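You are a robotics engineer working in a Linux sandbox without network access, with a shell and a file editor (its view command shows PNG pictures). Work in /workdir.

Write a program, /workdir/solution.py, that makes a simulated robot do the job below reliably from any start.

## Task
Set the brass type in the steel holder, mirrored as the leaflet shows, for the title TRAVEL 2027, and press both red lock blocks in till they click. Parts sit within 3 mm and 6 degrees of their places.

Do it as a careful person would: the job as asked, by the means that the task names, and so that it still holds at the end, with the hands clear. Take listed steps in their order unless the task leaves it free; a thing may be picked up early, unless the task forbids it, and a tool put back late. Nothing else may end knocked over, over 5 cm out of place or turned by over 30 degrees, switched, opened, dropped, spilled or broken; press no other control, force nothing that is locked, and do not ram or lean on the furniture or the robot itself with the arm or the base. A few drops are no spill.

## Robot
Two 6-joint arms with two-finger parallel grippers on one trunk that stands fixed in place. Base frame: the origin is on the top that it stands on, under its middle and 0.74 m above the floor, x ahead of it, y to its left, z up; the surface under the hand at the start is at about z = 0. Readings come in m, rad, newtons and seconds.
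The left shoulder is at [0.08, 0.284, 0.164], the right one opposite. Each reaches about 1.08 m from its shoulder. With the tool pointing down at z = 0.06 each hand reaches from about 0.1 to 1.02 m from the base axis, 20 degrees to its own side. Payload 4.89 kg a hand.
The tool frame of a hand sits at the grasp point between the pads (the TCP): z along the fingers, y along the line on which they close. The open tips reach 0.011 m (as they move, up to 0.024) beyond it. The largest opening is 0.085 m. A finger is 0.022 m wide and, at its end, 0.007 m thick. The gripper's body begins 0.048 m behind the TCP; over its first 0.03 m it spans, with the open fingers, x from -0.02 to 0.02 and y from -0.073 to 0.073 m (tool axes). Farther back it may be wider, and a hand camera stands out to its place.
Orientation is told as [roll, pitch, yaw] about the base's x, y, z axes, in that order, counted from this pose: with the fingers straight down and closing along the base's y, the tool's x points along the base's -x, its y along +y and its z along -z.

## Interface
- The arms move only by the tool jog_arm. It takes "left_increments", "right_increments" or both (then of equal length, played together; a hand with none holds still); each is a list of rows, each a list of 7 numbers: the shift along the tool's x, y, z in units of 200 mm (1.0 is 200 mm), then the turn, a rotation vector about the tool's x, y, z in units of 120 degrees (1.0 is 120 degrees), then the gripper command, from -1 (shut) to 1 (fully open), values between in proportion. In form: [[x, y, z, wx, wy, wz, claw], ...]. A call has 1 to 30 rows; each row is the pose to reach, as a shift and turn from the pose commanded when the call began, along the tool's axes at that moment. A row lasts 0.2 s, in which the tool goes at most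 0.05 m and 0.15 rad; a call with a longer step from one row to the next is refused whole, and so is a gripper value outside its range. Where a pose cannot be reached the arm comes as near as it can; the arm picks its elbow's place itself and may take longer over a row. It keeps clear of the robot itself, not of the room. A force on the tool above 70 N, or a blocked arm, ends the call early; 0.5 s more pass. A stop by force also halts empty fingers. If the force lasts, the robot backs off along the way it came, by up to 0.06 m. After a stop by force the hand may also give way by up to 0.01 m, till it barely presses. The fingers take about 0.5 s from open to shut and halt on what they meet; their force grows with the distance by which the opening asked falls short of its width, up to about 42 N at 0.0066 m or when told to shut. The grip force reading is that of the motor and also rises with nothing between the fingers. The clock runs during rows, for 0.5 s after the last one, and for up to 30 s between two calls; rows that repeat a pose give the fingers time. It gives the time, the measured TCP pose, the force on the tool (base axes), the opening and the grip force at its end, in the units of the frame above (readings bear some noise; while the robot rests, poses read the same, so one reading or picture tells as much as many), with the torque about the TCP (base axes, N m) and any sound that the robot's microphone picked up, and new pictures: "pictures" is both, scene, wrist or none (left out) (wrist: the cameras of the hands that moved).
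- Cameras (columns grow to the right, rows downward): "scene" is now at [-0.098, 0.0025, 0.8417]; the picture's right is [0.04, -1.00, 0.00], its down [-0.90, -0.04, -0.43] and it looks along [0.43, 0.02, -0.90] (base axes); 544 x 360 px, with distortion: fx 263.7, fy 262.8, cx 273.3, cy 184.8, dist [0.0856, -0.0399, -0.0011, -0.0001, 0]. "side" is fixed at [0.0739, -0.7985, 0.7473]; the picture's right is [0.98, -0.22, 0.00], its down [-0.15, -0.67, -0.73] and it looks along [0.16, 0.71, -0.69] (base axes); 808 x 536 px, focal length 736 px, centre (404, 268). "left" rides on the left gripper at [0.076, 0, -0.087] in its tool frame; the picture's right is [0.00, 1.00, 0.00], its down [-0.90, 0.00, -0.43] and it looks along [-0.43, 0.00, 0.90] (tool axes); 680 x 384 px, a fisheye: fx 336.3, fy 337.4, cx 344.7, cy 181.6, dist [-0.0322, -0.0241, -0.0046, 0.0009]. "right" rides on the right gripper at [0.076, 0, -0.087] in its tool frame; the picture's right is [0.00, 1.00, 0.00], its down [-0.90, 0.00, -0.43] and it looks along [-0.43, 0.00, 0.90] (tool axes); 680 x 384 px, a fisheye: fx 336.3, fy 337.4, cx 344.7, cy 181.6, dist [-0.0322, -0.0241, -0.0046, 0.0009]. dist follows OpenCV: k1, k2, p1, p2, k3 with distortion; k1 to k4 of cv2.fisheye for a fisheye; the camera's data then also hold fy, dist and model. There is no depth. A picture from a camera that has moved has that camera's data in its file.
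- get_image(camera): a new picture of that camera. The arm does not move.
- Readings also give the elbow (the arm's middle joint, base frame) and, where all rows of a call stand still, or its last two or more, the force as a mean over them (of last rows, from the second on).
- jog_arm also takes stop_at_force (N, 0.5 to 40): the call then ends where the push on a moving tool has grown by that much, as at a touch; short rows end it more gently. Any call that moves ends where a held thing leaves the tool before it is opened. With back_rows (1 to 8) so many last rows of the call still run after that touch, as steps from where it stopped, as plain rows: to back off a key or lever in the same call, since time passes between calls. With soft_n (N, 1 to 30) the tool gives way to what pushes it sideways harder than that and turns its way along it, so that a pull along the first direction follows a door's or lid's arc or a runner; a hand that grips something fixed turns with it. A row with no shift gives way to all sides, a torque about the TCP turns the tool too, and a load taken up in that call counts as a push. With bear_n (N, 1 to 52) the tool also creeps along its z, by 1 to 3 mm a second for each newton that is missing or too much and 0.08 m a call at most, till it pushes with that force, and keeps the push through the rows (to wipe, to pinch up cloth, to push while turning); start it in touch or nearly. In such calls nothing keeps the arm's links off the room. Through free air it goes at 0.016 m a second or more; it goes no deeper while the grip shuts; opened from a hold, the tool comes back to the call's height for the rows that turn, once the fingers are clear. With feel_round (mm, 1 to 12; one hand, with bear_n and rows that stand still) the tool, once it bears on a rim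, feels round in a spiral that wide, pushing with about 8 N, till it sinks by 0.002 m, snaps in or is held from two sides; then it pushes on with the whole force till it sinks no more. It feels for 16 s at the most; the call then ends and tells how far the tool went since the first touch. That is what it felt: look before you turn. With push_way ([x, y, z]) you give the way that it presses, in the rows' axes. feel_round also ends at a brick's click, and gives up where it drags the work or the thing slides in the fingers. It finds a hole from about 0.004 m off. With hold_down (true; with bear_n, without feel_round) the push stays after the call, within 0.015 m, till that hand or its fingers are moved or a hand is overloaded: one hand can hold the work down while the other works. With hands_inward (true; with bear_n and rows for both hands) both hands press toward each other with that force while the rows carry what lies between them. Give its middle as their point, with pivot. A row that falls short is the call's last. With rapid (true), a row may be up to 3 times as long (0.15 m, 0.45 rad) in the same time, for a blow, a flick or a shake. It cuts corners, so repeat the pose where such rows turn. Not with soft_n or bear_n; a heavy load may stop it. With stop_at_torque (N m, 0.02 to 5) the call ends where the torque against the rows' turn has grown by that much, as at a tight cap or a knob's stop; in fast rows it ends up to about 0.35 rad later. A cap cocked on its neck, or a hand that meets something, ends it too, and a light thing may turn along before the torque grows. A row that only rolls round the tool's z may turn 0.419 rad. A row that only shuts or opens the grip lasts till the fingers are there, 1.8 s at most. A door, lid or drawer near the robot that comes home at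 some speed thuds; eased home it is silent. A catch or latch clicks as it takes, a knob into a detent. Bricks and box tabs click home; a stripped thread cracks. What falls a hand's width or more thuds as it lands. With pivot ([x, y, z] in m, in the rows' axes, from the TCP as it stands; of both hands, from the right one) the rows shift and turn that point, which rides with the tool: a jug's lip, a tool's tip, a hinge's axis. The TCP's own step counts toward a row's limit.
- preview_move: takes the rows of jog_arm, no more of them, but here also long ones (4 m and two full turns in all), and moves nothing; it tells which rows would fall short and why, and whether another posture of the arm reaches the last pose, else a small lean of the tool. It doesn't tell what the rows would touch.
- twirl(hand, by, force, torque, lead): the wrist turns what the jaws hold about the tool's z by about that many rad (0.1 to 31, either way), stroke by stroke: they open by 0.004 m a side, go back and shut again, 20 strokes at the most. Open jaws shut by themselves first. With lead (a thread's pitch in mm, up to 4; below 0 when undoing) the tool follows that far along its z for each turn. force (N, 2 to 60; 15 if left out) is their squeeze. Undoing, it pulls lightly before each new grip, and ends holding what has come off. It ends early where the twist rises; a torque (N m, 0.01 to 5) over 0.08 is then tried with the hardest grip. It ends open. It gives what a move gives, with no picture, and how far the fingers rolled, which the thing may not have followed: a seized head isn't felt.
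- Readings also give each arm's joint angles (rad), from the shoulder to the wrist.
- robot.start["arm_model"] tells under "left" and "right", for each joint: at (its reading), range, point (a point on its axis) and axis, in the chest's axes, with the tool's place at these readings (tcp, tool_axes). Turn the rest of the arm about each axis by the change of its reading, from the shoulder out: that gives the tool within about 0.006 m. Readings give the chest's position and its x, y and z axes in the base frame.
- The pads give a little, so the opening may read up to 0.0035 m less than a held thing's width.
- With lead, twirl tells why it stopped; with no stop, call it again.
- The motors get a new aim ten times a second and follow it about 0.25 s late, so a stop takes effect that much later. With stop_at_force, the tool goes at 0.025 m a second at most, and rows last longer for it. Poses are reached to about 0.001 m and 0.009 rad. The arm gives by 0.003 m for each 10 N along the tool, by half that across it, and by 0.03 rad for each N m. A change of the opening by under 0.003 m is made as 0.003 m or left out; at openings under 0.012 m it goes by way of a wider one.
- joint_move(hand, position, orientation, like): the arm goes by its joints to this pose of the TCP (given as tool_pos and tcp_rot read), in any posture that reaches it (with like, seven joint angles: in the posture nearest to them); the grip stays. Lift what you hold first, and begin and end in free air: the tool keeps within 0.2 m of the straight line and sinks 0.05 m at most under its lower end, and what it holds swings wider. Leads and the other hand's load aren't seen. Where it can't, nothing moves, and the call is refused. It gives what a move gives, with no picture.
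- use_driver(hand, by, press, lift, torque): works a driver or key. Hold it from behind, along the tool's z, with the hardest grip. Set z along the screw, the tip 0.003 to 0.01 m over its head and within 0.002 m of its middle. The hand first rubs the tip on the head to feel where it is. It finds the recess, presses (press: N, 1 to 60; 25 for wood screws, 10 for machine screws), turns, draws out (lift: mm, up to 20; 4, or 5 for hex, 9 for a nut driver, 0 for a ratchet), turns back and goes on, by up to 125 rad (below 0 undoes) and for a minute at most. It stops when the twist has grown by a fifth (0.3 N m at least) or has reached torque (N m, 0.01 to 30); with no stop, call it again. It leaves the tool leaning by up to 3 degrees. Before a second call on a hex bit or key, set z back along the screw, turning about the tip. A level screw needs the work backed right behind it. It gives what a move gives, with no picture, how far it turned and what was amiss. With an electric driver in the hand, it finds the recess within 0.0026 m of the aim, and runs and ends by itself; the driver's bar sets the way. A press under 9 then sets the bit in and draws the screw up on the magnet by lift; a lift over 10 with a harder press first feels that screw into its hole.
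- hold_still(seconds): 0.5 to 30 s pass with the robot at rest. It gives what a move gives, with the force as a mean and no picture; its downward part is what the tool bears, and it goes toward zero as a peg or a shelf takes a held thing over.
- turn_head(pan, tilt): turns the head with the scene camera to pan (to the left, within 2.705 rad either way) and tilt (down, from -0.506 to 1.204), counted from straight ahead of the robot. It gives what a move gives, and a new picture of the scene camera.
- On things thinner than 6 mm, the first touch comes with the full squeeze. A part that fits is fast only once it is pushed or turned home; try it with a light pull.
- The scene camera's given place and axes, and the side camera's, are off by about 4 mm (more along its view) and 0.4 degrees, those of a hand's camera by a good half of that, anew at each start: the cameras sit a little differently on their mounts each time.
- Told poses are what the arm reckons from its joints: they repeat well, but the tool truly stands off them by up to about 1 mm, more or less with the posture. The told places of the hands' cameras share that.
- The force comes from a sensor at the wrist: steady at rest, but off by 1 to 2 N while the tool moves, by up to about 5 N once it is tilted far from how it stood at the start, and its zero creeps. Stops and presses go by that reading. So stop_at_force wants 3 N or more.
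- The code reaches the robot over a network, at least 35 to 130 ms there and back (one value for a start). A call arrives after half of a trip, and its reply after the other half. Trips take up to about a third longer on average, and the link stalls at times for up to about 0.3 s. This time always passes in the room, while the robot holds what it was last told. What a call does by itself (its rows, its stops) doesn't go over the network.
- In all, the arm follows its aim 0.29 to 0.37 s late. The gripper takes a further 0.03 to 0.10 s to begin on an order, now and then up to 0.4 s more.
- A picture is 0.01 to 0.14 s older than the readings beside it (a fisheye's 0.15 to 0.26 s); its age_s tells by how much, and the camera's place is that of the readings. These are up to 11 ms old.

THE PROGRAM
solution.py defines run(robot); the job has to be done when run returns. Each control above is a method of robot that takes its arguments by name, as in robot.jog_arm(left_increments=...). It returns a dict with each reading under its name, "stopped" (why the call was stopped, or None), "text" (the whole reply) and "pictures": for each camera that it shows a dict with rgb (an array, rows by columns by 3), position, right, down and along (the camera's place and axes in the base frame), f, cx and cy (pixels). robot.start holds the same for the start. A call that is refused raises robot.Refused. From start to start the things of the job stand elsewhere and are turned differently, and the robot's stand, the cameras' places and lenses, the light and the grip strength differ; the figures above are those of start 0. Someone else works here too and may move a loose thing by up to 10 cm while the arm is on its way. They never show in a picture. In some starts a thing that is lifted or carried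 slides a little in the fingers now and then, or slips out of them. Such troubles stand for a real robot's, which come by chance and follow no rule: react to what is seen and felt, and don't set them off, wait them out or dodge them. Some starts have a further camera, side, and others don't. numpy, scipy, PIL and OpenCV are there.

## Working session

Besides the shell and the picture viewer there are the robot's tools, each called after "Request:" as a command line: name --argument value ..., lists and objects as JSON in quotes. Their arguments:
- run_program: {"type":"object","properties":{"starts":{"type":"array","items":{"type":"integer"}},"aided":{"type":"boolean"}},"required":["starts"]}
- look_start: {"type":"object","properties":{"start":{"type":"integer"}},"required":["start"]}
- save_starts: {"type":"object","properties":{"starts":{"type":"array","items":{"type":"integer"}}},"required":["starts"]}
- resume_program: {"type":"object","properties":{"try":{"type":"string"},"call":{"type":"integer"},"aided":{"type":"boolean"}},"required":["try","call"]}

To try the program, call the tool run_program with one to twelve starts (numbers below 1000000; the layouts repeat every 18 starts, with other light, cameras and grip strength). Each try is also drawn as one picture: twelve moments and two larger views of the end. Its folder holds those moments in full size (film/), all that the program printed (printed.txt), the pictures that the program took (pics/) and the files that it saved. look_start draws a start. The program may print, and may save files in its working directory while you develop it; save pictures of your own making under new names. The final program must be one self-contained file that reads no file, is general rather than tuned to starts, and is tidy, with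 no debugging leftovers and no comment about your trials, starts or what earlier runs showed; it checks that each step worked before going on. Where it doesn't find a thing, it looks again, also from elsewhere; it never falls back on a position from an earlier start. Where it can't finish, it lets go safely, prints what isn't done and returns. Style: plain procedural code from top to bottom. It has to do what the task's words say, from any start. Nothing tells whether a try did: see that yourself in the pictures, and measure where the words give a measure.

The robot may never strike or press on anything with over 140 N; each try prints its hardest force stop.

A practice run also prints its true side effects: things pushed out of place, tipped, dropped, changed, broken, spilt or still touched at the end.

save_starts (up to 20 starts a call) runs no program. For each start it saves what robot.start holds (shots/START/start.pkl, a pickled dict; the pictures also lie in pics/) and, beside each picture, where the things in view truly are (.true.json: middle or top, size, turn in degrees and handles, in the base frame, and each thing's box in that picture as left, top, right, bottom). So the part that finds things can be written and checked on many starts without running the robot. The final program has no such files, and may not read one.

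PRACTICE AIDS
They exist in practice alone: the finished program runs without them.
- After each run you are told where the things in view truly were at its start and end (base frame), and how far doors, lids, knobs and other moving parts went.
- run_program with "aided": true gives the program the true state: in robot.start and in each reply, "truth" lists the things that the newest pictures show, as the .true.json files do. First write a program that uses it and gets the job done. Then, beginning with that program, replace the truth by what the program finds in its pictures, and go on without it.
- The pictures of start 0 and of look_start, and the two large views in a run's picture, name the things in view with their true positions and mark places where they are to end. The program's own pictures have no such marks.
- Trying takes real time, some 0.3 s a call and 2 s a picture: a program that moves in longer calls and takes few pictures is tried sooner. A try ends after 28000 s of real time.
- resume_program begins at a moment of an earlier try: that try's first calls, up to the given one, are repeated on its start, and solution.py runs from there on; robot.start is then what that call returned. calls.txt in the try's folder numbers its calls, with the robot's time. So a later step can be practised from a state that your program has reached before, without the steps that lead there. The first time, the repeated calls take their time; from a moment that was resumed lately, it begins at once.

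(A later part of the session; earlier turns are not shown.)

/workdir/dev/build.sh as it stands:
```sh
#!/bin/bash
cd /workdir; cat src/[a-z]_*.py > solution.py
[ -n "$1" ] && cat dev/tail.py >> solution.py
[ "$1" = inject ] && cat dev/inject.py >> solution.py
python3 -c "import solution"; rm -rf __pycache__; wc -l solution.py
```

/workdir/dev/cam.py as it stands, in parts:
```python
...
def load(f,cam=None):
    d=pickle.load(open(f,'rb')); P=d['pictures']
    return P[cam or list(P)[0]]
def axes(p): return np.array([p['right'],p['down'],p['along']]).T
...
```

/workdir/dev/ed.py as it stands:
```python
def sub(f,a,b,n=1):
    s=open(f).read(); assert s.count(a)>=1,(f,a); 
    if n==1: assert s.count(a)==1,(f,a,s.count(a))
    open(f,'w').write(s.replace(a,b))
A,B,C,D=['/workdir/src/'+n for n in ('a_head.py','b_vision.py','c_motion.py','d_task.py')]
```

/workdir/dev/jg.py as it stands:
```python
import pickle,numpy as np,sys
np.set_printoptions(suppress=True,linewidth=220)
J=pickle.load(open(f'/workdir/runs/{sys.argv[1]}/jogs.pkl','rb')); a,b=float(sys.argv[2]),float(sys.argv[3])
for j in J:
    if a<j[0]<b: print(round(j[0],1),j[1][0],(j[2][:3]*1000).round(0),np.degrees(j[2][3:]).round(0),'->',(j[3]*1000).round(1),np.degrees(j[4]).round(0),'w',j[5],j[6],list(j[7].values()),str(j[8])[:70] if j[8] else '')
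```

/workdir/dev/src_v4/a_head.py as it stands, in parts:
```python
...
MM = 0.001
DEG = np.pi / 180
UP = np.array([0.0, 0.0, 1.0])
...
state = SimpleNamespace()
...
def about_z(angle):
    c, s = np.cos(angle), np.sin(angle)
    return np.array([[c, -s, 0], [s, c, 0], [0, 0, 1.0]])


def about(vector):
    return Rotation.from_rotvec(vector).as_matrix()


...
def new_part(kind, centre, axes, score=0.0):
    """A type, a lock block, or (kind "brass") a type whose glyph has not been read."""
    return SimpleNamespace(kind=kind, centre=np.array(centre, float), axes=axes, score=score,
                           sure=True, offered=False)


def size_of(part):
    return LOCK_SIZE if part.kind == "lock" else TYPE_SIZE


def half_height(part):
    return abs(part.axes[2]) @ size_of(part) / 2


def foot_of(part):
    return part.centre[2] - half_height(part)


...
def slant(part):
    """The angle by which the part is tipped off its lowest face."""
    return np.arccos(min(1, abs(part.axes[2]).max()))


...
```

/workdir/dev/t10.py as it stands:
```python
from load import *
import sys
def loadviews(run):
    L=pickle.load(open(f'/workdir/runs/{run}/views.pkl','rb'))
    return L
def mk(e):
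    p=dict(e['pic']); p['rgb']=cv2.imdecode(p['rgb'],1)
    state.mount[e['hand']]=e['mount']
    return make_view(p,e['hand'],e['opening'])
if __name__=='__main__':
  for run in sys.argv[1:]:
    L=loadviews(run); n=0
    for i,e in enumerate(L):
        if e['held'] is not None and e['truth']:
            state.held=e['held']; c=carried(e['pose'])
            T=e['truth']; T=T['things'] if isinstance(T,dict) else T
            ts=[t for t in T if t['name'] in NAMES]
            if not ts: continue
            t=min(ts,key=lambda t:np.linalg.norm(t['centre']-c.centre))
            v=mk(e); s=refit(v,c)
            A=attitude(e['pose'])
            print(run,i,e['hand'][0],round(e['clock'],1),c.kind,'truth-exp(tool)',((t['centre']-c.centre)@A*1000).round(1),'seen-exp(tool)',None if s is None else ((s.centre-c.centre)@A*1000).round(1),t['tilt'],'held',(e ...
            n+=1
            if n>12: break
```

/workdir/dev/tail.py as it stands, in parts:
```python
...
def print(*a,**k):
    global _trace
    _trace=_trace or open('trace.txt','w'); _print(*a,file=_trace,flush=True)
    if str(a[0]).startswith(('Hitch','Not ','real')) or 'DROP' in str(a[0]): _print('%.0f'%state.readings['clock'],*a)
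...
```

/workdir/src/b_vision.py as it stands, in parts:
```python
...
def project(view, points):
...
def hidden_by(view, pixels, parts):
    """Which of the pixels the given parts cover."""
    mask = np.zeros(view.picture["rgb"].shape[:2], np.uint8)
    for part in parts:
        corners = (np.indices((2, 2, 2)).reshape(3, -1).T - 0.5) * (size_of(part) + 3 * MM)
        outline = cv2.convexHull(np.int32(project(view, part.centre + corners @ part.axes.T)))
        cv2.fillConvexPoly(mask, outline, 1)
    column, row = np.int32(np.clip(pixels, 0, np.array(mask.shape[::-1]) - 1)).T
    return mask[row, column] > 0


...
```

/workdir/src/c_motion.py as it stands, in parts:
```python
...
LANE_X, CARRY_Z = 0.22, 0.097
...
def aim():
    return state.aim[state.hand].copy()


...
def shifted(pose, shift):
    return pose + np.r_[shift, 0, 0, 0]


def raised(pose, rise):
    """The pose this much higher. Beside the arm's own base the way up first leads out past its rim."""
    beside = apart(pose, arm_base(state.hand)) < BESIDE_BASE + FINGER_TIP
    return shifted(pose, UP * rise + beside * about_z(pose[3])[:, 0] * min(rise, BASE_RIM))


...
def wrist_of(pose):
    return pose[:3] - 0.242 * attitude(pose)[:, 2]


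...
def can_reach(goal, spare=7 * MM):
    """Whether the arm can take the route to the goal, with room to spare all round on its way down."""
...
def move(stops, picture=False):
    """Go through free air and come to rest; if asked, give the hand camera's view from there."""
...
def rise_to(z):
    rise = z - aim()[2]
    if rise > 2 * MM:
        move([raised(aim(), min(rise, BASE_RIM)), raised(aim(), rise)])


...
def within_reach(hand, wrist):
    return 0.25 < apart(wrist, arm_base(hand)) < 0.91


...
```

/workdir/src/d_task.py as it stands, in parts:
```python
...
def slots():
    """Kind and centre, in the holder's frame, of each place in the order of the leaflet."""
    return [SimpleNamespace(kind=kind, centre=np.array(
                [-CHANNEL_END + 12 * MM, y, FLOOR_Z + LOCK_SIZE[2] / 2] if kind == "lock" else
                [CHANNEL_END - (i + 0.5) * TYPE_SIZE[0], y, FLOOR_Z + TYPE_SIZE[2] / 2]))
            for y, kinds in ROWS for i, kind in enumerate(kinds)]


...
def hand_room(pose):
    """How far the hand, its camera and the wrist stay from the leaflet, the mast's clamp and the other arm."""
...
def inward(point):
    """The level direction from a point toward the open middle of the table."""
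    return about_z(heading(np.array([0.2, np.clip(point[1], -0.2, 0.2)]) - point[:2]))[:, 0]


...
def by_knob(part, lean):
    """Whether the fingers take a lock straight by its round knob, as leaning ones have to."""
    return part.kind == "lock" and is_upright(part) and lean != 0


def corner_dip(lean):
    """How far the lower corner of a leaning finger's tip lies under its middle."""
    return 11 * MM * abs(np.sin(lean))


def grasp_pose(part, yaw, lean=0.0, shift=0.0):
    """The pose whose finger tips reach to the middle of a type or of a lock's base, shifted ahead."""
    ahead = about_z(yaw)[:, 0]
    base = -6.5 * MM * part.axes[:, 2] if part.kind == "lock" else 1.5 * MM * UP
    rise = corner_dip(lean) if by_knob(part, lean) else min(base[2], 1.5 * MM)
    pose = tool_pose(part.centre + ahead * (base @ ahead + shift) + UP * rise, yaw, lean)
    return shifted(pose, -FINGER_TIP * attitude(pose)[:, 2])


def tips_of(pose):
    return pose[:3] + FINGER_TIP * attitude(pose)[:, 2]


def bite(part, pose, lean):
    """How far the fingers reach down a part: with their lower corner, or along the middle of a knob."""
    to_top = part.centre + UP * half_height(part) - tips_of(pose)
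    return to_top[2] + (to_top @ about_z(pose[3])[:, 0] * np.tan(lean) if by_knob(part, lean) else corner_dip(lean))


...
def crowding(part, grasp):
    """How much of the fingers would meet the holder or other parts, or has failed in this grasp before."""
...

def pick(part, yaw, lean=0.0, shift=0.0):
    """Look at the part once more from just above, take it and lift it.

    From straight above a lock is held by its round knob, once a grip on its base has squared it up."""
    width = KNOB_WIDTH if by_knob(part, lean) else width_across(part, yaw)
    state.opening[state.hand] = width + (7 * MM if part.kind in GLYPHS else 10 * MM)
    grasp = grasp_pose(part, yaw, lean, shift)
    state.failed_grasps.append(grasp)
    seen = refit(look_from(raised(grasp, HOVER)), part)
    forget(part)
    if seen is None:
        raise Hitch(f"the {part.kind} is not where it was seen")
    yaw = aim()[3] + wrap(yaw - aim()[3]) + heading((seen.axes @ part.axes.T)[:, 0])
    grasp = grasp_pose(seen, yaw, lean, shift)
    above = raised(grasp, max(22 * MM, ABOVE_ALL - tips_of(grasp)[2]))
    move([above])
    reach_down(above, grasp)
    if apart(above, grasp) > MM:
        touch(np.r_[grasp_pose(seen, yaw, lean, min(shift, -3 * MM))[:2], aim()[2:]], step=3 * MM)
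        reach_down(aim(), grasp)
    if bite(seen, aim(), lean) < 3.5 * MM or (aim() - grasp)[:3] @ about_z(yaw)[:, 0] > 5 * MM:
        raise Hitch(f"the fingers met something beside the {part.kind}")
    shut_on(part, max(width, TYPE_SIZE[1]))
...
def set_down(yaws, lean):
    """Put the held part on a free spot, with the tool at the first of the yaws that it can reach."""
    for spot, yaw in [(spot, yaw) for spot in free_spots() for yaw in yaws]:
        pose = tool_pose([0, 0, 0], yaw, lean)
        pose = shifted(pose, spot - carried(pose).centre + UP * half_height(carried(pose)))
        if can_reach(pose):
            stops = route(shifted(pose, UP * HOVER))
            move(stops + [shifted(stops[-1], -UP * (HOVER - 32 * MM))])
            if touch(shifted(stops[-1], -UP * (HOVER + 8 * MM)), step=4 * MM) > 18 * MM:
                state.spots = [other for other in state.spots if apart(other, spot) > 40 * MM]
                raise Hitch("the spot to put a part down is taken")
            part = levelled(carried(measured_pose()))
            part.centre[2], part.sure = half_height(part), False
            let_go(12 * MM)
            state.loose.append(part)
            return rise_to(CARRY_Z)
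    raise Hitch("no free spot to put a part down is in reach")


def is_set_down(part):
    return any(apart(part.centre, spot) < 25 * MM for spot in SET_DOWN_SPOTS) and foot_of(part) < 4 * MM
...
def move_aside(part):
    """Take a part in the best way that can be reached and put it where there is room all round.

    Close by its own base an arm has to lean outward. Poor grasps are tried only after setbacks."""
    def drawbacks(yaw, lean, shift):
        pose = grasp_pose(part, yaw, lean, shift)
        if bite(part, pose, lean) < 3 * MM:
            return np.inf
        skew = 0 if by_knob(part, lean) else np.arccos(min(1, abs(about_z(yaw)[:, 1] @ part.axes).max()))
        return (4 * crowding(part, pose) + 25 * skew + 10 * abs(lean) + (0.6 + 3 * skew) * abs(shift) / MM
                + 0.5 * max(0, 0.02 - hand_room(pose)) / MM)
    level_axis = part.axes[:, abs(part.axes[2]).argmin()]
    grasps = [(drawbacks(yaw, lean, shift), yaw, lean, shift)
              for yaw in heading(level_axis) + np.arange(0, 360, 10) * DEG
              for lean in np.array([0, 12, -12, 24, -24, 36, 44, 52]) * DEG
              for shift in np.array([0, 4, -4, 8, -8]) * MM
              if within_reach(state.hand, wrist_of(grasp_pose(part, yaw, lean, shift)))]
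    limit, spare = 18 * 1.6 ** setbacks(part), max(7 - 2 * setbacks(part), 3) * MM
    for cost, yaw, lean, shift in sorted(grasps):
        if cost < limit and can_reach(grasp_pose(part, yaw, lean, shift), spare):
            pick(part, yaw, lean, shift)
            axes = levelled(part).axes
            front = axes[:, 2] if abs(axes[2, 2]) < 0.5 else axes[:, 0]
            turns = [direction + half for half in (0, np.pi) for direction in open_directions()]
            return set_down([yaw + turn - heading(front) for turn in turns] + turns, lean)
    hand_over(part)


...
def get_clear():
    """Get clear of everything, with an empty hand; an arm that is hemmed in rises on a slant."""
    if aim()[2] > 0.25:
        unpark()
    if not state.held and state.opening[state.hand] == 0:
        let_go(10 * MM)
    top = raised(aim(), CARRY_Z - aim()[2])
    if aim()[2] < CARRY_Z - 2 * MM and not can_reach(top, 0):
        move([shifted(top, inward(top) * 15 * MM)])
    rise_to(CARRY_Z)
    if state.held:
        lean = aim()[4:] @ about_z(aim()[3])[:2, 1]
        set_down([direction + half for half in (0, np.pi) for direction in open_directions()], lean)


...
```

```bash
cd /workdir/dev; python3 jg.py 028_start44 366 375 | cut -c1-200;  python3 jg.py 028_start44 453 463 | cut -c1-200; grep -B12 -A14 "did not go into" ../runs/028_start41/trace.txt | cut -c1-220;  grep -B8 -A10 "does not sit" ../runs/028_start40/trace.txt | cut -c1-220
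```

```text
367.4 r [144.   5. 110.] [170.   0.   0.] -> [144.2   4.7 110.2] [ -0.   0. 170.] w 0.0432 [0.4 0.2 0. ] ['wrist'] 
368.7 r [145.   4.  82.] [171.   0.   0.] -> [144.8   4.8  82.5] [  0.   0. 171.] w 0.0432 [0.2 0.4 0.3] [] 
370.4 r [145.   4.  60.] [171.   0.   0.] -> [145.    3.5  60. ] [  0.   0. 171.] w 0.0432 [0.  0.3 0.5] [4] 
372.1 r [145.   4.  60.] [171.   0.   0.] -> [145.8   6.1  64.7] [ -0.   0. 171.] w 0.0248 [-0.4  3.9 12. ] [] 
373.3 r [145.   4.  97.] [171.   0.   0.] -> [145.2   3.9  96.9] [  0.  -0. 171.] w 0.0 [-0.2  0.2 -0.1] [] stopped in row 3 (right hand): the held thing left the tool; the comma
374.4 r [145.   4.  97.] [171.   0.   0.] -> [145.3   3.9  96.9] [  0.  -0. 171.] w 0.01 [ 0.1  0.3 -0.9] [] 
454.3 l [147.   7. 110.] [-185.    0.    0.] -> [147.    7.2 110.2] [ -0.  -0. 175.] w 0.0444 [ 0.6  1.  -0.2] ['wrist'] 
455.7 l [147.   9.  82.] [-184.    0.    0.] -> [146.8   8.3  81.2] [  0.  -0. 176.] w 0.0444 [0.1 0.4 0.4] [] 
457.4 l [147.   9.  60.] [-184.    0.    0.] -> [146.6   8.3  60.9] [ -0.   0. 176.] w 0.0444 [0.1 1.  0.2] [4] 
459.1 l [147.   9.  60.] [-184.    0.    0.] -> [147.7   5.6  72.8] [  0.   0. 176.] w 0.0 [-1.6  0.9 29.5] [] 
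460.6 l [147.   9.  60.] [-184.    0.    0.] -> [147.6   5.2  73. ] [  0.   0. 176.] w 0.01 [-0.5 -0.4  2.5] [] 
462.1 l [147.   9.  97.] [-184.    0.    0.] -> [146.9   9.   98.1] [ -0.   0. 177.] w 0.01 [-0.3  0.7 -0.1] [] 
1369.0   stock 4 views [lock[ 69.8 144.8  13. ] y134.4 up[-0.  0.  1.] s0.74?] gone []
1369.0 r pick(lock[ 69.8 144.8  13. ] y134.4 up[-0.  0.  1.] s0.74, 2.3464, 0, -0.0030)
1377.7 r   refit(view, lock[ 69.8 144.8  13. ] y134.4 up[-0.  0.  1.] s0.74) -> lock[ 69.7 144.8  13. ] y133.7 up[-0.  0.  1.] s0.56
1381.6 r   touch([ 71.8 142.6  30.5]) -> 0.0000
1387.6 r insert(slot:lock)
1390.6 r   refit(view, lock[207.5 -21.2  67.8] y94.7 up[0. 0. 1.] s0.00) -> lock[207.2 -22.   67.8] y102.4 up[0. 0. 1.] s0.56
         fit_holder 1 H[180.9  36.5] -265.12 n43 sh0.98 d [-0.3  0.5 -0.6] 
1393.2 r   touch([208.1 -22.7  72.2]) -> 0.0000
1394.8 r   touch([207.5 -15.7  72.2], 4, 0.0015) -> 0.0034
1396.6 r   touch([207.8 -20.   57.7]) -> 0.0125
1403.9     jog {'bear_n': 8, 'feel_round': 3} [207.3 -20.2  69. ] w 0.0163 stopped in row 1 (right hand): it sank and bears again, or is held from two sides; the commanded pose is now the measured one []
1416.2     jog {'bear_n': 8, 'feel_round': 3} [205.8 -14.3  64.7] w 0.0163 stopped in row 1 (right hand): it sank and bears again, or is held from two sides; the commanded pose is now the measured one []
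Hitch with the lock: it did not go into the channel.
1417.6 r set_down([-0.0873, -0.4363, 0.2618, -0.7854, 3.0543, 2.7053, 3.4034, 2.3562], 0.0070)
1425.7 r   touch([ 67.  145.3  33.3]) -> 0.0114
1444.3   stock 4 views 0 views gone []
1444.3 r examine(lock[ 70.1 145.   13. ] y-5.1 up[0. 0. 1.] s0.00?)
1483.2   stock 4 views [lock[ 62.3 145.4  13. ] y-0.6 up[0. 0. 1.] s0.71?] gone []
1483.2 r pick(lock[ 62.3 145.4  13. ] y-0.6 up[0. 0. 1.] s0.71, -0.0102, 0, -0.0030)
1490.7 r   refit(view, lock[ 62.3 145.4  13. ] y-0.6 up[0. 0. 1.] s0.71) -> lock[ 62.2 145.6  13. ] y0.1 up[0. 0. 1.] s0.85
1494.5 r   touch([ 59.2 145.6  30.5]) -> 0.0000
1500.4 r insert(slot:lock)
1505.9 r   refit(view, lock[208.  -20.   69.1] y94.5 up[-0.  0.  1.] s0.00) -> lock[207.9 -19.6  69.1] y94.4 up[-0.  0.  1.] s0.63
         fit_holder 1 H[180.8  36.8] -265.12 n42 sh0.93 d [-0.5  0.9 -0.6] 
1508.4 r   touch([207.9 -22.5  73.1]) -> 0.0000
1510.0 r   touch([207.3 -15.6  73.1], 4, 0.0015) -> 0.0035
1511.9 r   touch([207.7 -19.9  58.6]) -> 0.0102
 559.0 r insert(slot:0)
 562.4 r   refit(view, 0[135.9  -1.1  70.9] y-83.4 up[-0. -0.  1.] s0.00) -> 0[135.5  -0.6  70.9] y-83.5 up[-0. -0.  1.] s0.93
         fit_holder 1 H[156.9  17.3] -83.16 n38 sh0.70 d [ 0.1 -1.4 -0.4] 
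 565.9 r   touch([136.9   0.7  53.2]) -> 0.0018
 568.3 r   touch([137.6  -5.5  55.8], 4, 0.0015) -> 0.0040
 569.6 r   touch([137.6  -5.5  55.8], 9, 0.0015) -> 0.0040
         fit_holder 1 H[156.7  19.7] -83.10 n46 sh0.73 d [-0.1  0.9  0.7] 
 572.4 r   refit(view, 0[137.6  -6.2  29.5] y-83.2 up[0. 0. 1.] s0.00) -> 0[137.2  -3.4  29.5] y-83.2 up[0. 0. 1.] s0.98
Hitch with the 0: it does not sit in its place.
 591.3   stock 4 views [0[137.4  -4.3  29.5] y96.6 up[0. 0. 1.] s0.95] gone []
 591.3 r move_aside(2[119.9 267.8  11.5] y-164.3 up[0. 0. 1.] s0.97)
 591.3 r pick(2[119.9 267.8  11.5] y-164.3 up[0. 0. 1.] s0.97, 1.8442, 0.0000, 0.0000)
 613.0 r   refit(view, 2[119.9 267.8  11.5] y-164.3 up[0. 0. 1.] s0.97) -> 2[119.8 268.4  11.5] y-163.5 up[0. 0. 1.] s0.98
 616.4 r   touch([119.8 268.4  37. ]) -> 0.0000
 619.1 r set_down([4.6251, 4.2761, 4.9742, 3.9270, 7.7667, 7.4176, 8.1158, 7.0686, -0.0873, -0.4363, 0.2618, -0.7854, 3.0543, 2.7053, 3.4034, 2.3562], 0.0000)
 630.7 r   touch([ 70.  145.   28.6]) -> 0.0080
 633.5 r examine(2[ 70.1 145.6  11.5] y-4.9 up[-0. -0.  1.] s0.00?)
 654.7   stock 4 views [2[ 69.8 146.4  11.5] y-5.3 up[0. 0. 1.] s0.97] gone []
 654.7 r pick(2[ 69.8 146.4  11.5] y-5.3 up[0. 0. 1.] s0.97, 3.0490, 0, 0.0030)
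```

```bash
cd /workdir/dev; python3 - <<'E'
from ed import *
sub(A,'''def foot_of(part):''','''def corners_of(part, margin=0.0):
    return part.centre + (np.indices((2, 2, 2)).reshape(3, -1).T - 0.5) * (size_of(part) + margin) @ part.axes.T


def foot_of(part):''')
sub(B,'''        corners = (np.indices((2, 2, 2)).reshape(3, -1).T - 0.5) * (size_of(part) + 3 * MM)
        outline = cv2.convexHull(np.int32(project(view, part.centre + corners @ part.axes.T)))
''','''        outline = cv2.convexHull(np.int32(project(view, corners_of(part, 3 * MM))))
''')
sub(D,'''def grasp_pose(part, yaw, lean=0.0, shift=0.0):
    """The pose whose finger tips reach to the middle of a type or of a lock's base, shifted ahead."""
    ahead = about_z(yaw)[:, 0]
    base = -6.5 * MM * part.axes[:, 2] if part.kind == "lock" else 1.5 * MM * UP
    rise = corner_dip(lean) if by_knob(part, lean) else min(base[2], 1.5 * MM)
''','''def grasp_pose(part, yaw, lean=0.0, shift=0.0, rise=0.0):
    """The pose whose finger tips reach to the middle of a type or of a lock's base, shifted ahead and up."""
    ahead = about_z(yaw)[:, 0]
    base = -6.5 * MM * part.axes[:, 2] if part.kind == "lock" else 1.5 * MM * UP
    rise += corner_dip(lean) if by_knob(part, lean) else min(base[2], 1.5 * MM)
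''')
sub(D,'''    """How far the fingers reach down a part: with their lower corner, or along the middle of a knob."""
    to_top = part.centre + UP * half_height(part) - tips_of(pose)
    return to_top[2] + (to_top @ about_z(pose[3])[:, 0] * np.tan(lean) if by_knob(part, lean) else corner_dip(lean))
''','''    """How far the fingers reach down a part's steep sides: with their lower corner, or along the middle of a knob."""
    corners = (corners_of(part) - tips_of(pose)) @ about_z(pose[3])
    depth = min(corners[across > across.max() - 8 * MM, 2].max() for across in (corners[:, 1], -corners[:, 1]))
    return depth + (corners[:, 0].mean() * np.tan(lean) if by_knob(part, lean) else corner_dip(lean))
''')
sub(D,'''def pick(part, yaw, lean=0.0, shift=0.0):''','''def pick(part, yaw, lean=0.0, shift=0.0, rise=0.0):''')
sub(D,'''    grasp = grasp_pose(part, yaw, lean, shift)
    state.failed''','''    grasp = grasp_pose(part, yaw, lean, shift, rise)
    state.failed''')
sub(D,'''    grasp = grasp_pose(seen, yaw, lean, shift)
''','''    grasp = grasp_pose(seen, yaw, lean, shift, rise)
''')
sub(D,'''    def drawbacks(yaw, lean, shift):
        pose = grasp_pose(part, yaw, lean, shift)
        if bite(part, pose, lean) < 3 * MM:
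            return np.inf
''','''    def drawbacks(yaw, lean, shift, rise):
        pose = grasp_pose(part, yaw, lean, shift, rise)
        if bite(part, pose, lean) < 3.7 * MM or not within_reach(state.hand, wrist_of(pose)):
            return np.inf
''')
sub(D,'''+ (0.6 + 3 * skew) * abs(shift) / MM
                + 0.5 * max(0, 0.02 - hand_room(pose)) / MM)''','''+ (0.6 + 3 * skew) * abs(shift) / MM
                + 0.5 * (abs(rise) + max(0, 0.02 - hand_room(pose))) / MM)''')
sub(D,'''    grasps = [(drawbacks(yaw, lean, shift), yaw, lean, shift)
''','''    grasps = [(drawbacks(yaw, lean, shift, rise), yaw, lean, shift, rise)
''')
sub(D,'''              if within_reach(state.hand, wrist_of(grasp_pose(part, yaw, lean, shift)))]
''','''              for rise in np.array([0, 7, -4, -8] if slant(part) > 15 * DEG else [0]) * MM]
''')
sub(D,'''    for cost, yaw, lean, shift in sorted(grasps):
        if cost < limit and can_reach(grasp_pose(part, yaw, lean, shift), spare):
            pick(part, yaw, lean, shift)
''','''    for cost, yaw, lean, shift, rise in sorted(grasps):
        if cost < limit and can_reach(grasp_pose(part, yaw, lean, shift, rise), spare):
            pick(part, yaw, lean, shift, rise)
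''')
sub(D,'''    top = raised(aim(), CARRY_Z - aim()[2])
    if aim()[2] < CARRY_Z - 2 * MM and not can_reach(top, 0):
        move([shifted(top, inward(top) * 15 * MM)])
    rise_to(CARRY_Z)
''','''    try:
        rise_to(CARRY_Z)
    except Hitch:
        move([shifted(raised(aim(), CARRY_Z - aim()[2]), inward(aim()) * 15 * MM)])
''')
E
cat > t43.py <<'E'
from t10 import *; import load
state.hand='right'; state.holder={'right':np.array([.164,0,175*DEG])}; state.loose=[]; state.placed=slots()[:2]; state.failed_grasps=[]; state.setbacks=[]
def show(part):
    got=[]
    load.can_reach=lambda g,s=0: got.append(g) and False
    load.hand_over=lambda p:None
    t=time.time(); move_aside(part); print(len(got),round(time.time()-t,1))
    for g in got[:6]: print('   ',(tips_of(g)*1000).round(1),np.degrees(g[3:]).round(0),crowding(part,g),round(bite(part,g,0)*1000,1))
for tilt,x in [(35,.1482),(44,.147),(54,.1443),(20,.145)]:
    show(new_part('brass',[x,.006,.0343],about_z(178*DEG)@about([-tilt*DEG,0,0])))
show(new_part('lock',[.2,.2,.013],about_z(178*DEG)))
E
python3 t43.py
```

```text
262 1.0
    [148.2   6.   35.8] [448. -36.   1.] 0 15.1
    [148.2   6.   35.8] [268.   0.   0.] 0 15.1
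    [148.2   6.   35.8] [448.   0.   0.] 0 15.1
    [148.2   6.   35.8] [448. -44.   2.] 0 15.1
    [148.2   6.   31.8] [448. -36.   1.] 0 19.1
    [148.2   6.   35.8] [258. -23.   5.] 0 15.1
242 1.0
    [147.    6.   35.8] [448. -36.   1.] 0 15.5
    [147.    6.   35.8] [448. -44.   2.] 0 15.5
    [147.    6.   35.8] [268.   0.   0.] 0 15.5
    [147.    6.   35.8] [448.   0.   0.] 0 15.5
    [147.    6.   31.8] [448. -36.   1.] 0 19.5
    [147.    6.   35.8] [258. -23.   5.] 0 15.5
227 0.9
    [144.3   6.   35.8] [448. -36.   1.] 0 15.4
    [144.3   6.   35.8] [448. -44.   2.] 0 15.4
    [144.3   6.   31.8] [448. -36.   1.] 0 19.4
    [144.3   6.   35.8] [258. -23.   5.] 0 15.4
    [144.3   6.   35.8] [438. -23.   5.] 0 15.4
    [144.4  10.   35.8] [448. -36.   1.] 0 15.4
277 1.2
    [145.    6.   35.8] [448. -36.   1.] 0 13.6
    [145.    6.   35.8] [448. -44.   2.] 0 13.6
    [145.    6.   31.8] [448. -36.   1.] 0 17.6
    [145.    6.   35.8] [258. -23.   5.] 0 13.6
    [145.    6.   35.8] [438. -23.   5.] 0 13.6
    [145.1  10.   35.8] [448. -36.   1.] 0 13.6
1032 0.3
    [200.  200.    6.5] [178.   0.   0.] 0 19.5
    [200.  200.    6.5] [268.   0.   0.] 0 19.5
    [200.  200.    6.5] [358.   0.   0.] 0 19.5
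    [200.  200.    6.5] [448.   0.   0.] 0 19.5
    [200.  200.   15.3] [178.   0.  12.] 0 10.7
    [200.  200.   15.3] [178.  -0. -12.] 0 10.7
```

```bash
cd /workdir/dev; sed -i 's/np.array(\[.164,0,175/np.array([.1655,.026,175/' t43.py; python3 t43.py
```

```text
35 1.0
    [148.2   6.   42.8] [268.   0.   0.] 0 8.1
    [148.2   6.   42.8] [448.   0.   0.] 0 8.1
    [148.3  10.   42.8] [268.   0.   0.] 0 8.1
    [148.3  10.   42.8] [448.   0.   0.] 0 8.1
    [148.1   2.   42.8] [268.   0.   0.] 0 8.1
    [148.1   2.   42.8] [448.   0.   0.] 0 8.1
31 1.0
    [147.    6.   42.8] [268.   0.   0.] 0 8.5
    [147.    6.   42.8] [448.   0.   0.] 0 8.5
    [147.3  14.   42.8] [448. -24.   1.] 0 8.5
    [147.3  14.   42.8] [268. -24.   1.] 0 8.5
    [147.1  10.   42.8] [268.   0.   0.] 0 8.5
    [147.1  10.   42.8] [448.   0.   0.] 0 8.5
27 0.9
    [144.3   6.   42.8] [268.   0.   0.] 0 8.4
    [144.3   6.   42.8] [448.   0.   0.] 0 8.4
    [144.6  14.   42.8] [448. -24.   1.] 0 8.4
    [144.6  14.   42.8] [268. -24.   1.] 0 8.4
    [144.3   6.   42.8] [248. -11.   4.] 0 8.4
    [144.3   6.   42.8] [428. -11.   4.] 0 8.4
121 1.1
    [145.    6.   35.8] [178.   0.   0.] 0 5.0
    [145.    6.   35.8] [188.   0.   0.] 0 5.0
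    [145.    6.   35.8] [528.   0.   0.] 0 5.0
    [145.    6.   31.8] [178.   0.   0.] 0 9.0
    [145.    6.   35.8] [178.   0.  12.] 0 5.0
    [145.    6.   35.8] [178.  -0. -12.] 0 5.0
1032 0.3
    [200.  200.    6.5] [178.   0.   0.] 0 19.5
    [200.  200.    6.5] [268.   0.   0.] 0 19.5
    [200.  200.    6.5] [358.   0.   0.] 0 19.5
    [200.  200.    6.5] [448.   0.   0.] 0 19.5
    [200.  200.   15.3] [178.   0.  12.] 0 10.7
    [200.  200.   15.3] [178.  -0. -12.] 0 10.7
```

```bash
cd /workdir; dev/build.sh dev; cp -r src dev/src_v5
```

```text
1570 solution.py
```

Request:
run_program --starts '[43,44,61,62,52,54,55,56,57,66,67,70]' --aided true

```text
start 43: the program crashed; ended at 43 s after 27 calls; force stops 0; side effects: none; picture: runs/029_start43/film.png
truly, at the start (base frame, m): steel type holder middle [0.197, 0.015, 0.015], turned -102.0 degrees; letter t type middle [0.221, 0.214, 0.02], turned -90.0 degrees; letter r type middle [0.174, -0.324, 0.012], turned 15.0 degrees; letter a type middle [0.121, 0.248, 0.012], turned -19.0 degrees; letter v type middle [0.221, -0.174, 0.02], turned -90.0 degrees; letter e type middle [0.256, 0.369, 0.012], turned 17.0 degrees; letter l type middle [0.159, -0.226, 0.02], turned -90.0 degrees; diamond type middle [0.221, -0.226, 0.02], turned -90.0 degrees; figure two type middle [0.159, 0.214, 0.02], turned -90.0 degrees; figure nought type middle [0.216, 0.36, 0.012], turned 132.0 degrees; figure two type middle [0.221, -0.122, 0.02], turned -90.0 degrees; figure seven type middle [0.241, -0.325, 0.012], turned 12.0 degrees; diamond type middle [0.257, 0.242, 0.012], turned 177.0 degrees; red lock block middle [0.148, 0.365, 0.013], turned 126.0 degrees; red lock block middle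 [0.159, -0.278, 0.021], turned -90.0 degrees; type leaflet middle [0.431, 0.021, 0.133], turned -100.0 degrees
truly, at the end (base frame, m): steel type holder middle [0.197, 0.015, 0.015], turned -102.0 degrees; letter t type middle [0.221, 0.214, 0.02], turned -90.0 degrees; letter r type middle [0.174, -0.324, 0.012], turned 15.0 degrees; letter a type middle [0.121, 0.248, 0.012], turned -19.0 degrees; letter v type middle [0.221, -0.174, 0.02], turned -90.0 degrees; letter e type middle [0.256, 0.369, 0.012], turned 17.0 degrees; letter l type middle [0.159, -0.226, 0.02], turned -90.0 degrees; diamond type middle [0.221, -0.226, 0.02], turned -90.0 degrees; figure two type middle [0.159, 0.214, 0.02], turned -90.0 degrees; figure nought type middle [0.216, 0.36, 0.012], turned 132.0 degrees; figure two type middle [0.221, -0.122, 0.02], turned -90.0 degrees; figure seven type middle [0.241, -0.325, 0.012], turned 12.0 degrees; diamond type middle [0.257, 0.242, 0.012], turned 177.0 degrees; red lock block middle [0.148, 0.365, 0.013], turned 126.0 degrees; red lock block middle [0.159, -0.278, 0.021], turned -90.0 degrees; right type case middle [0.19, -0.2, 0.006], turned -90.0 degrees
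43 real 68.81667947769165
Traceback (most recent call last):
  File "solution.py", line 1568, in run
    try: _run(robot)
         ~~~~^^^^^^^
  File "solution.py", line 1503, in run
    if not fill(slot):
           ~~~~^^^^^^
  File "solution.py", line 1459, in fill
    next_step(slot)
    ~~~~~~~~~^^^^^^
  File "solution.py", line 1426, in next_step
    survey()
    ~~~~~~^^
  File "solution.py", line 1536, in w
    r=fn(*a,**k)
  File "solution.py", line 1008, in survey
    take_stock(lane_views((state.surveys - 1) // 2))
    ~~~~~~~~~~^^^^^^^^^^^^^^^^^^^^^^^^^^^^^^^^^^^^^^
  File "solution.py", line 1545, in take_stock
    old=list(state.loose); _ts(v,m); print('%6.1f   stock %d views'%(state.readings['clock'],len(v)),_f([p for p in state.loose if not any(p is o or np.linalg.norm(p.centre-o.centre)<.003 and p.kind==o.kind for o in old)]),'gone',[o.kind for o in old if not any(overlap(p,o) for p in state.loose)])
                           ~~~^^^^^
  File "solution.py", line 996, in take_stock
    blocks = find_blocks(views, types + (placed + kept if focus else known), holder_now(), focus)
  File "solution.py", line 628, in find_blocks
    fit = fit_block(near, kind, depth_of(point, near, channel), [focus] if focus else [])
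  File "solution.py", line 589, in fit_block
    return max(fits + [best] * (slant(best) > 8 * DEG), key=likelihood)
                      ~~~~~~~^~~~~~~~~~~~~~~~~~~~~~~~~
TypeError: can't multiply sequence by non-int of type 'numpy.bool'

start 44: the program crashed; ended at 44 s after 27 calls; force stops 0; side effects: none; picture: runs/029_start44/film.png
truly, at the start (base frame, m): steel type holder middle [0.164, 0.0, 0.015], turned 175.0 degrees; letter t type middle [0.221, 0.214, 0.02], turned -90.0 degrees; letter r type middle [0.177, -0.328, 0.012], turned 23.0 degrees; letter a type middle [0.159, 0.266, 0.02], turned -90.0 degrees; letter v type middle [0.121, -0.248, 0.012], turned 178.0 degrees; letter e type middle [0.221, 0.318, 0.02], turned -90.0 degrees; letter l type middle [0.159, -0.226, 0.02], turned -90.0 degrees; diamond type middle [0.221, -0.226, 0.02], turned -90.0 degrees; figure two type middle [0.159, 0.214, 0.02], turned -90.0 degrees; figure nought type middle [0.175, 0.371, 0.012], turned -152.0 degrees; figure two type middle [0.221, -0.122, 0.02], turned -90.0 degrees; figure seven type middle [0.159, -0.174, 0.02], turned -90.0 degrees; diamond type middle [0.121, 0.139, 0.012], turned -91.0 degrees; red lock block middle [0.222, 0.361, 0.013], turned 167.0 degrees; red lock block middle [0.127, -0.32, 0.013], turned 108.0 degrees; type leaflet middle [0.42, 0.055, 0.133], turned -107.0 degrees
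truly, at the end (base frame, m): steel type holder middle [0.164, 0.0, 0.015], turned 175.0 degrees; letter t type middle [0.221, 0.214, 0.02], turned -90.0 degrees; letter r type middle [0.177, -0.328, 0.012], turned 23.0 degrees; letter a type middle [0.159, 0.266, 0.02], turned -90.0 degrees; letter v type middle [0.121, -0.248, 0.012], turned 178.0 degrees; letter e type middle [0.221, 0.318, 0.02], turned -90.0 degrees; letter l type middle [0.159, -0.226, 0.02], turned -90.0 degrees; diamond type middle [0.221, -0.226, 0.02], turned -90.0 degrees; figure two type middle [0.159, 0.214, 0.02], turned -90.0 degrees; figure nought type middle [0.175, 0.371, 0.012], turned -152.0 degrees; figure two type middle [0.221, -0.122, 0.02], turned -90.0 degrees; figure seven type middle [0.159, -0.174, 0.02], turned -90.0 degrees; diamond type middle [0.121, 0.139, 0.012], turned -91.0 degrees; red lock block middle [0.222, 0.361, 0.013], turned 167.0 degrees; red lock block middle [0.127, -0.32, 0.013], turned 108.0 degrees; right type case middle [0.19, -0.2, 0.006], turned -90.0 degrees
44 real 55.21760940551758
Traceback (most recent call last):
  File "solution.py", line 1568, in run
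    try: _run(robot)
         ~~~~^^^^^^^
  File "solution.py", line 1503, in run
    if not fill(slot):
           ~~~~^^^^^^
  File "solution.py", line 1459, in fill
    next_step(slot)
    ~~~~~~~~~^^^^^^
  File "solution.py", line 1426, in next_step
    survey()
    ~~~~~~^^
  File "solution.py", line 1536, in w
    r=fn(*a,**k)
  File "solution.py", line 1008, in survey
    take_stock(lane_views((state.surveys - 1) // 2))
    ~~~~~~~~~~^^^^^^^^^^^^^^^^^^^^^^^^^^^^^^^^^^^^^^
  File "solution.py", line 1545, in take_stock
    old=list(state.loose); _ts(v,m); print('%6.1f   stock %d views'%(state.readings['clock'],len(v)),_f([p for p in state.loose if not any(p is o or np.linalg.norm(p.centre-o.centre)<.003 and p.kind==o.kind for o in old)]),'gone',[o.kind for o in old if not any(overlap(p,o) for p in state.loose)])
                           ~~~^^^^^
  File "solution.py", line 996, in take_stock
    blocks = find_blocks(views, types + (placed + kept if focus else known), holder_now(), focus)
  File "solution.py", line 628, in find_blocks
    fit = fit_block(near, kind, depth_of(point, near, channel), [focus] if focus else [])
  File "solution.py", line 589, in fit_block
    return max(fits + [best] * (slant(best) > 8 * DEG), key=likelihood)
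                      ~~~~~~~^~~~~~~~~~~~~~~~~~~~~~~~~
TypeError: can't multiply sequence by non-int of type 'numpy.bool'

start 61: the program crashed; ended at 44 s after 27 calls; force stops 0; side effects: none; picture: runs/029_start61/film.png
truly, at the start (base frame, m): steel type holder middle [0.197, 0.015, 0.015], turned -102.0 degrees; letter t type middle [0.221, 0.214, 0.02], turned -90.0 degrees; letter r type middle [0.174, -0.324, 0.012], turned 15.0 degrees; letter a type middle [0.121, 0.248, 0.012], turned -19.0 degrees; letter v type middle [0.221, -0.174, 0.02], turned -90.0 degrees; letter e type middle [0.256, 0.369, 0.012], turned 17.0 degrees; letter l type middle [0.159, -0.226, 0.02], turned -90.0 degrees; diamond type middle [0.221, -0.226, 0.02], turned -90.0 degrees; figure two type middle [0.159, 0.214, 0.02], turned -90.0 degrees; figure nought type middle [0.216, 0.36, 0.012], turned 132.0 degrees; figure two type middle [0.221, -0.122, 0.02], turned -90.0 degrees; figure seven type middle [0.241, -0.325, 0.012], turned 12.0 degrees; diamond type middle [0.257, 0.242, 0.012], turned 177.0 degrees; red lock block middle [0.148, 0.365, 0.013], turned 126.0 degrees; red lock block middle [0.159, -0.278, 0.021], turned -90.0 degrees; type leaflet middle [0.432, 0.02, 0.133], turned -100.0 degrees
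truly, at the end (base frame, m): steel type holder middle [0.197, 0.015, 0.015], turned -102.0 degrees; letter t type middle [0.221, 0.214, 0.02], turned -90.0 degrees; letter r type middle [0.174, -0.324, 0.012], turned 15.0 degrees; letter a type middle [0.121, 0.248, 0.012], turned -19.0 degrees; letter v type middle [0.221, -0.174, 0.02], turned -90.0 degrees; letter e type middle [0.256, 0.369, 0.012], turned 17.0 degrees; letter l type middle [0.159, -0.226, 0.02], turned -90.0 degrees; diamond type middle [0.221, -0.226, 0.02], turned -90.0 degrees; figure two type middle [0.159, 0.214, 0.02], turned -90.0 degrees; figure nought type middle [0.216, 0.36, 0.012], turned 132.0 degrees; figure two type middle [0.221, -0.122, 0.02], turned -90.0 degrees; figure seven type middle [0.241, -0.325, 0.012], turned 12.0 degrees; diamond type middle [0.257, 0.242, 0.012], turned 177.0 degrees; red lock block middle [0.148, 0.365, 0.013], turned 126.0 degrees; red lock block middle [0.159, -0.278, 0.021], turned -90.0 degrees; right type case middle [0.19, -0.2, 0.006], turned -90.0 degrees
44 real 65.39224457740784
Traceback (most recent call last):
  File "solution.py", line 1568, in run
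    try: _run(robot)
         ~~~~^^^^^^^
  File "solution.py", line 1503, in run
    if not fill(slot):
           ~~~~^^^^^^
  File "solution.py", line 1459, in fill
    next_step(slot)
    ~~~~~~~~~^^^^^^
  File "solution.py", line 1426, in next_step
    survey()
    ~~~~~~^^
  File "solution.py", line 1536, in w
    r=fn(*a,**k)
  File "solution.py", line 1008, in survey
    take_stock(lane_views((state.surveys - 1) // 2))
    ~~~~~~~~~~^^^^^^^^^^^^^^^^^^^^^^^^^^^^^^^^^^^^^^
  File "solution.py", line 1545, in take_stock
    old=list(state.loose); _ts(v,m); print('%6.1f   stock %d views'%(state.readings['clock'],len(v)),_f([p for p in state.loose if not any(p is o or np.linalg.norm(p.centre-o.centre)<.003 and p.kind==o.kind for o in old)]),'gone',[o.kind for o in old if not any(overlap(p,o) for p in state.loose)])
                           ~~~^^^^^
  File "solution.py", line 996, in take_stock
    blocks = find_blocks(views, types + (placed + kept if focus else known), holder_now(), focus)
  File "solution.py", line 628, in find_blocks
    fit = fit_block(near, kind, depth_of(point, near, channel), [focus] if focus else [])
  File "solution.py", line 589, in fit_block
    return max(fits + [best] * (slant(best) > 8 * DEG), key=likelihood)
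                      ~~~~~~~^~~~~~~~~~~~~~~~~~~~~~~~~
TypeError: can't multiply sequence by non-int of type 'numpy.bool'

start 62: the program crashed; ended at 46 s after 27 calls; force stops 0; side effects: none; picture: runs/029_start62/film.png
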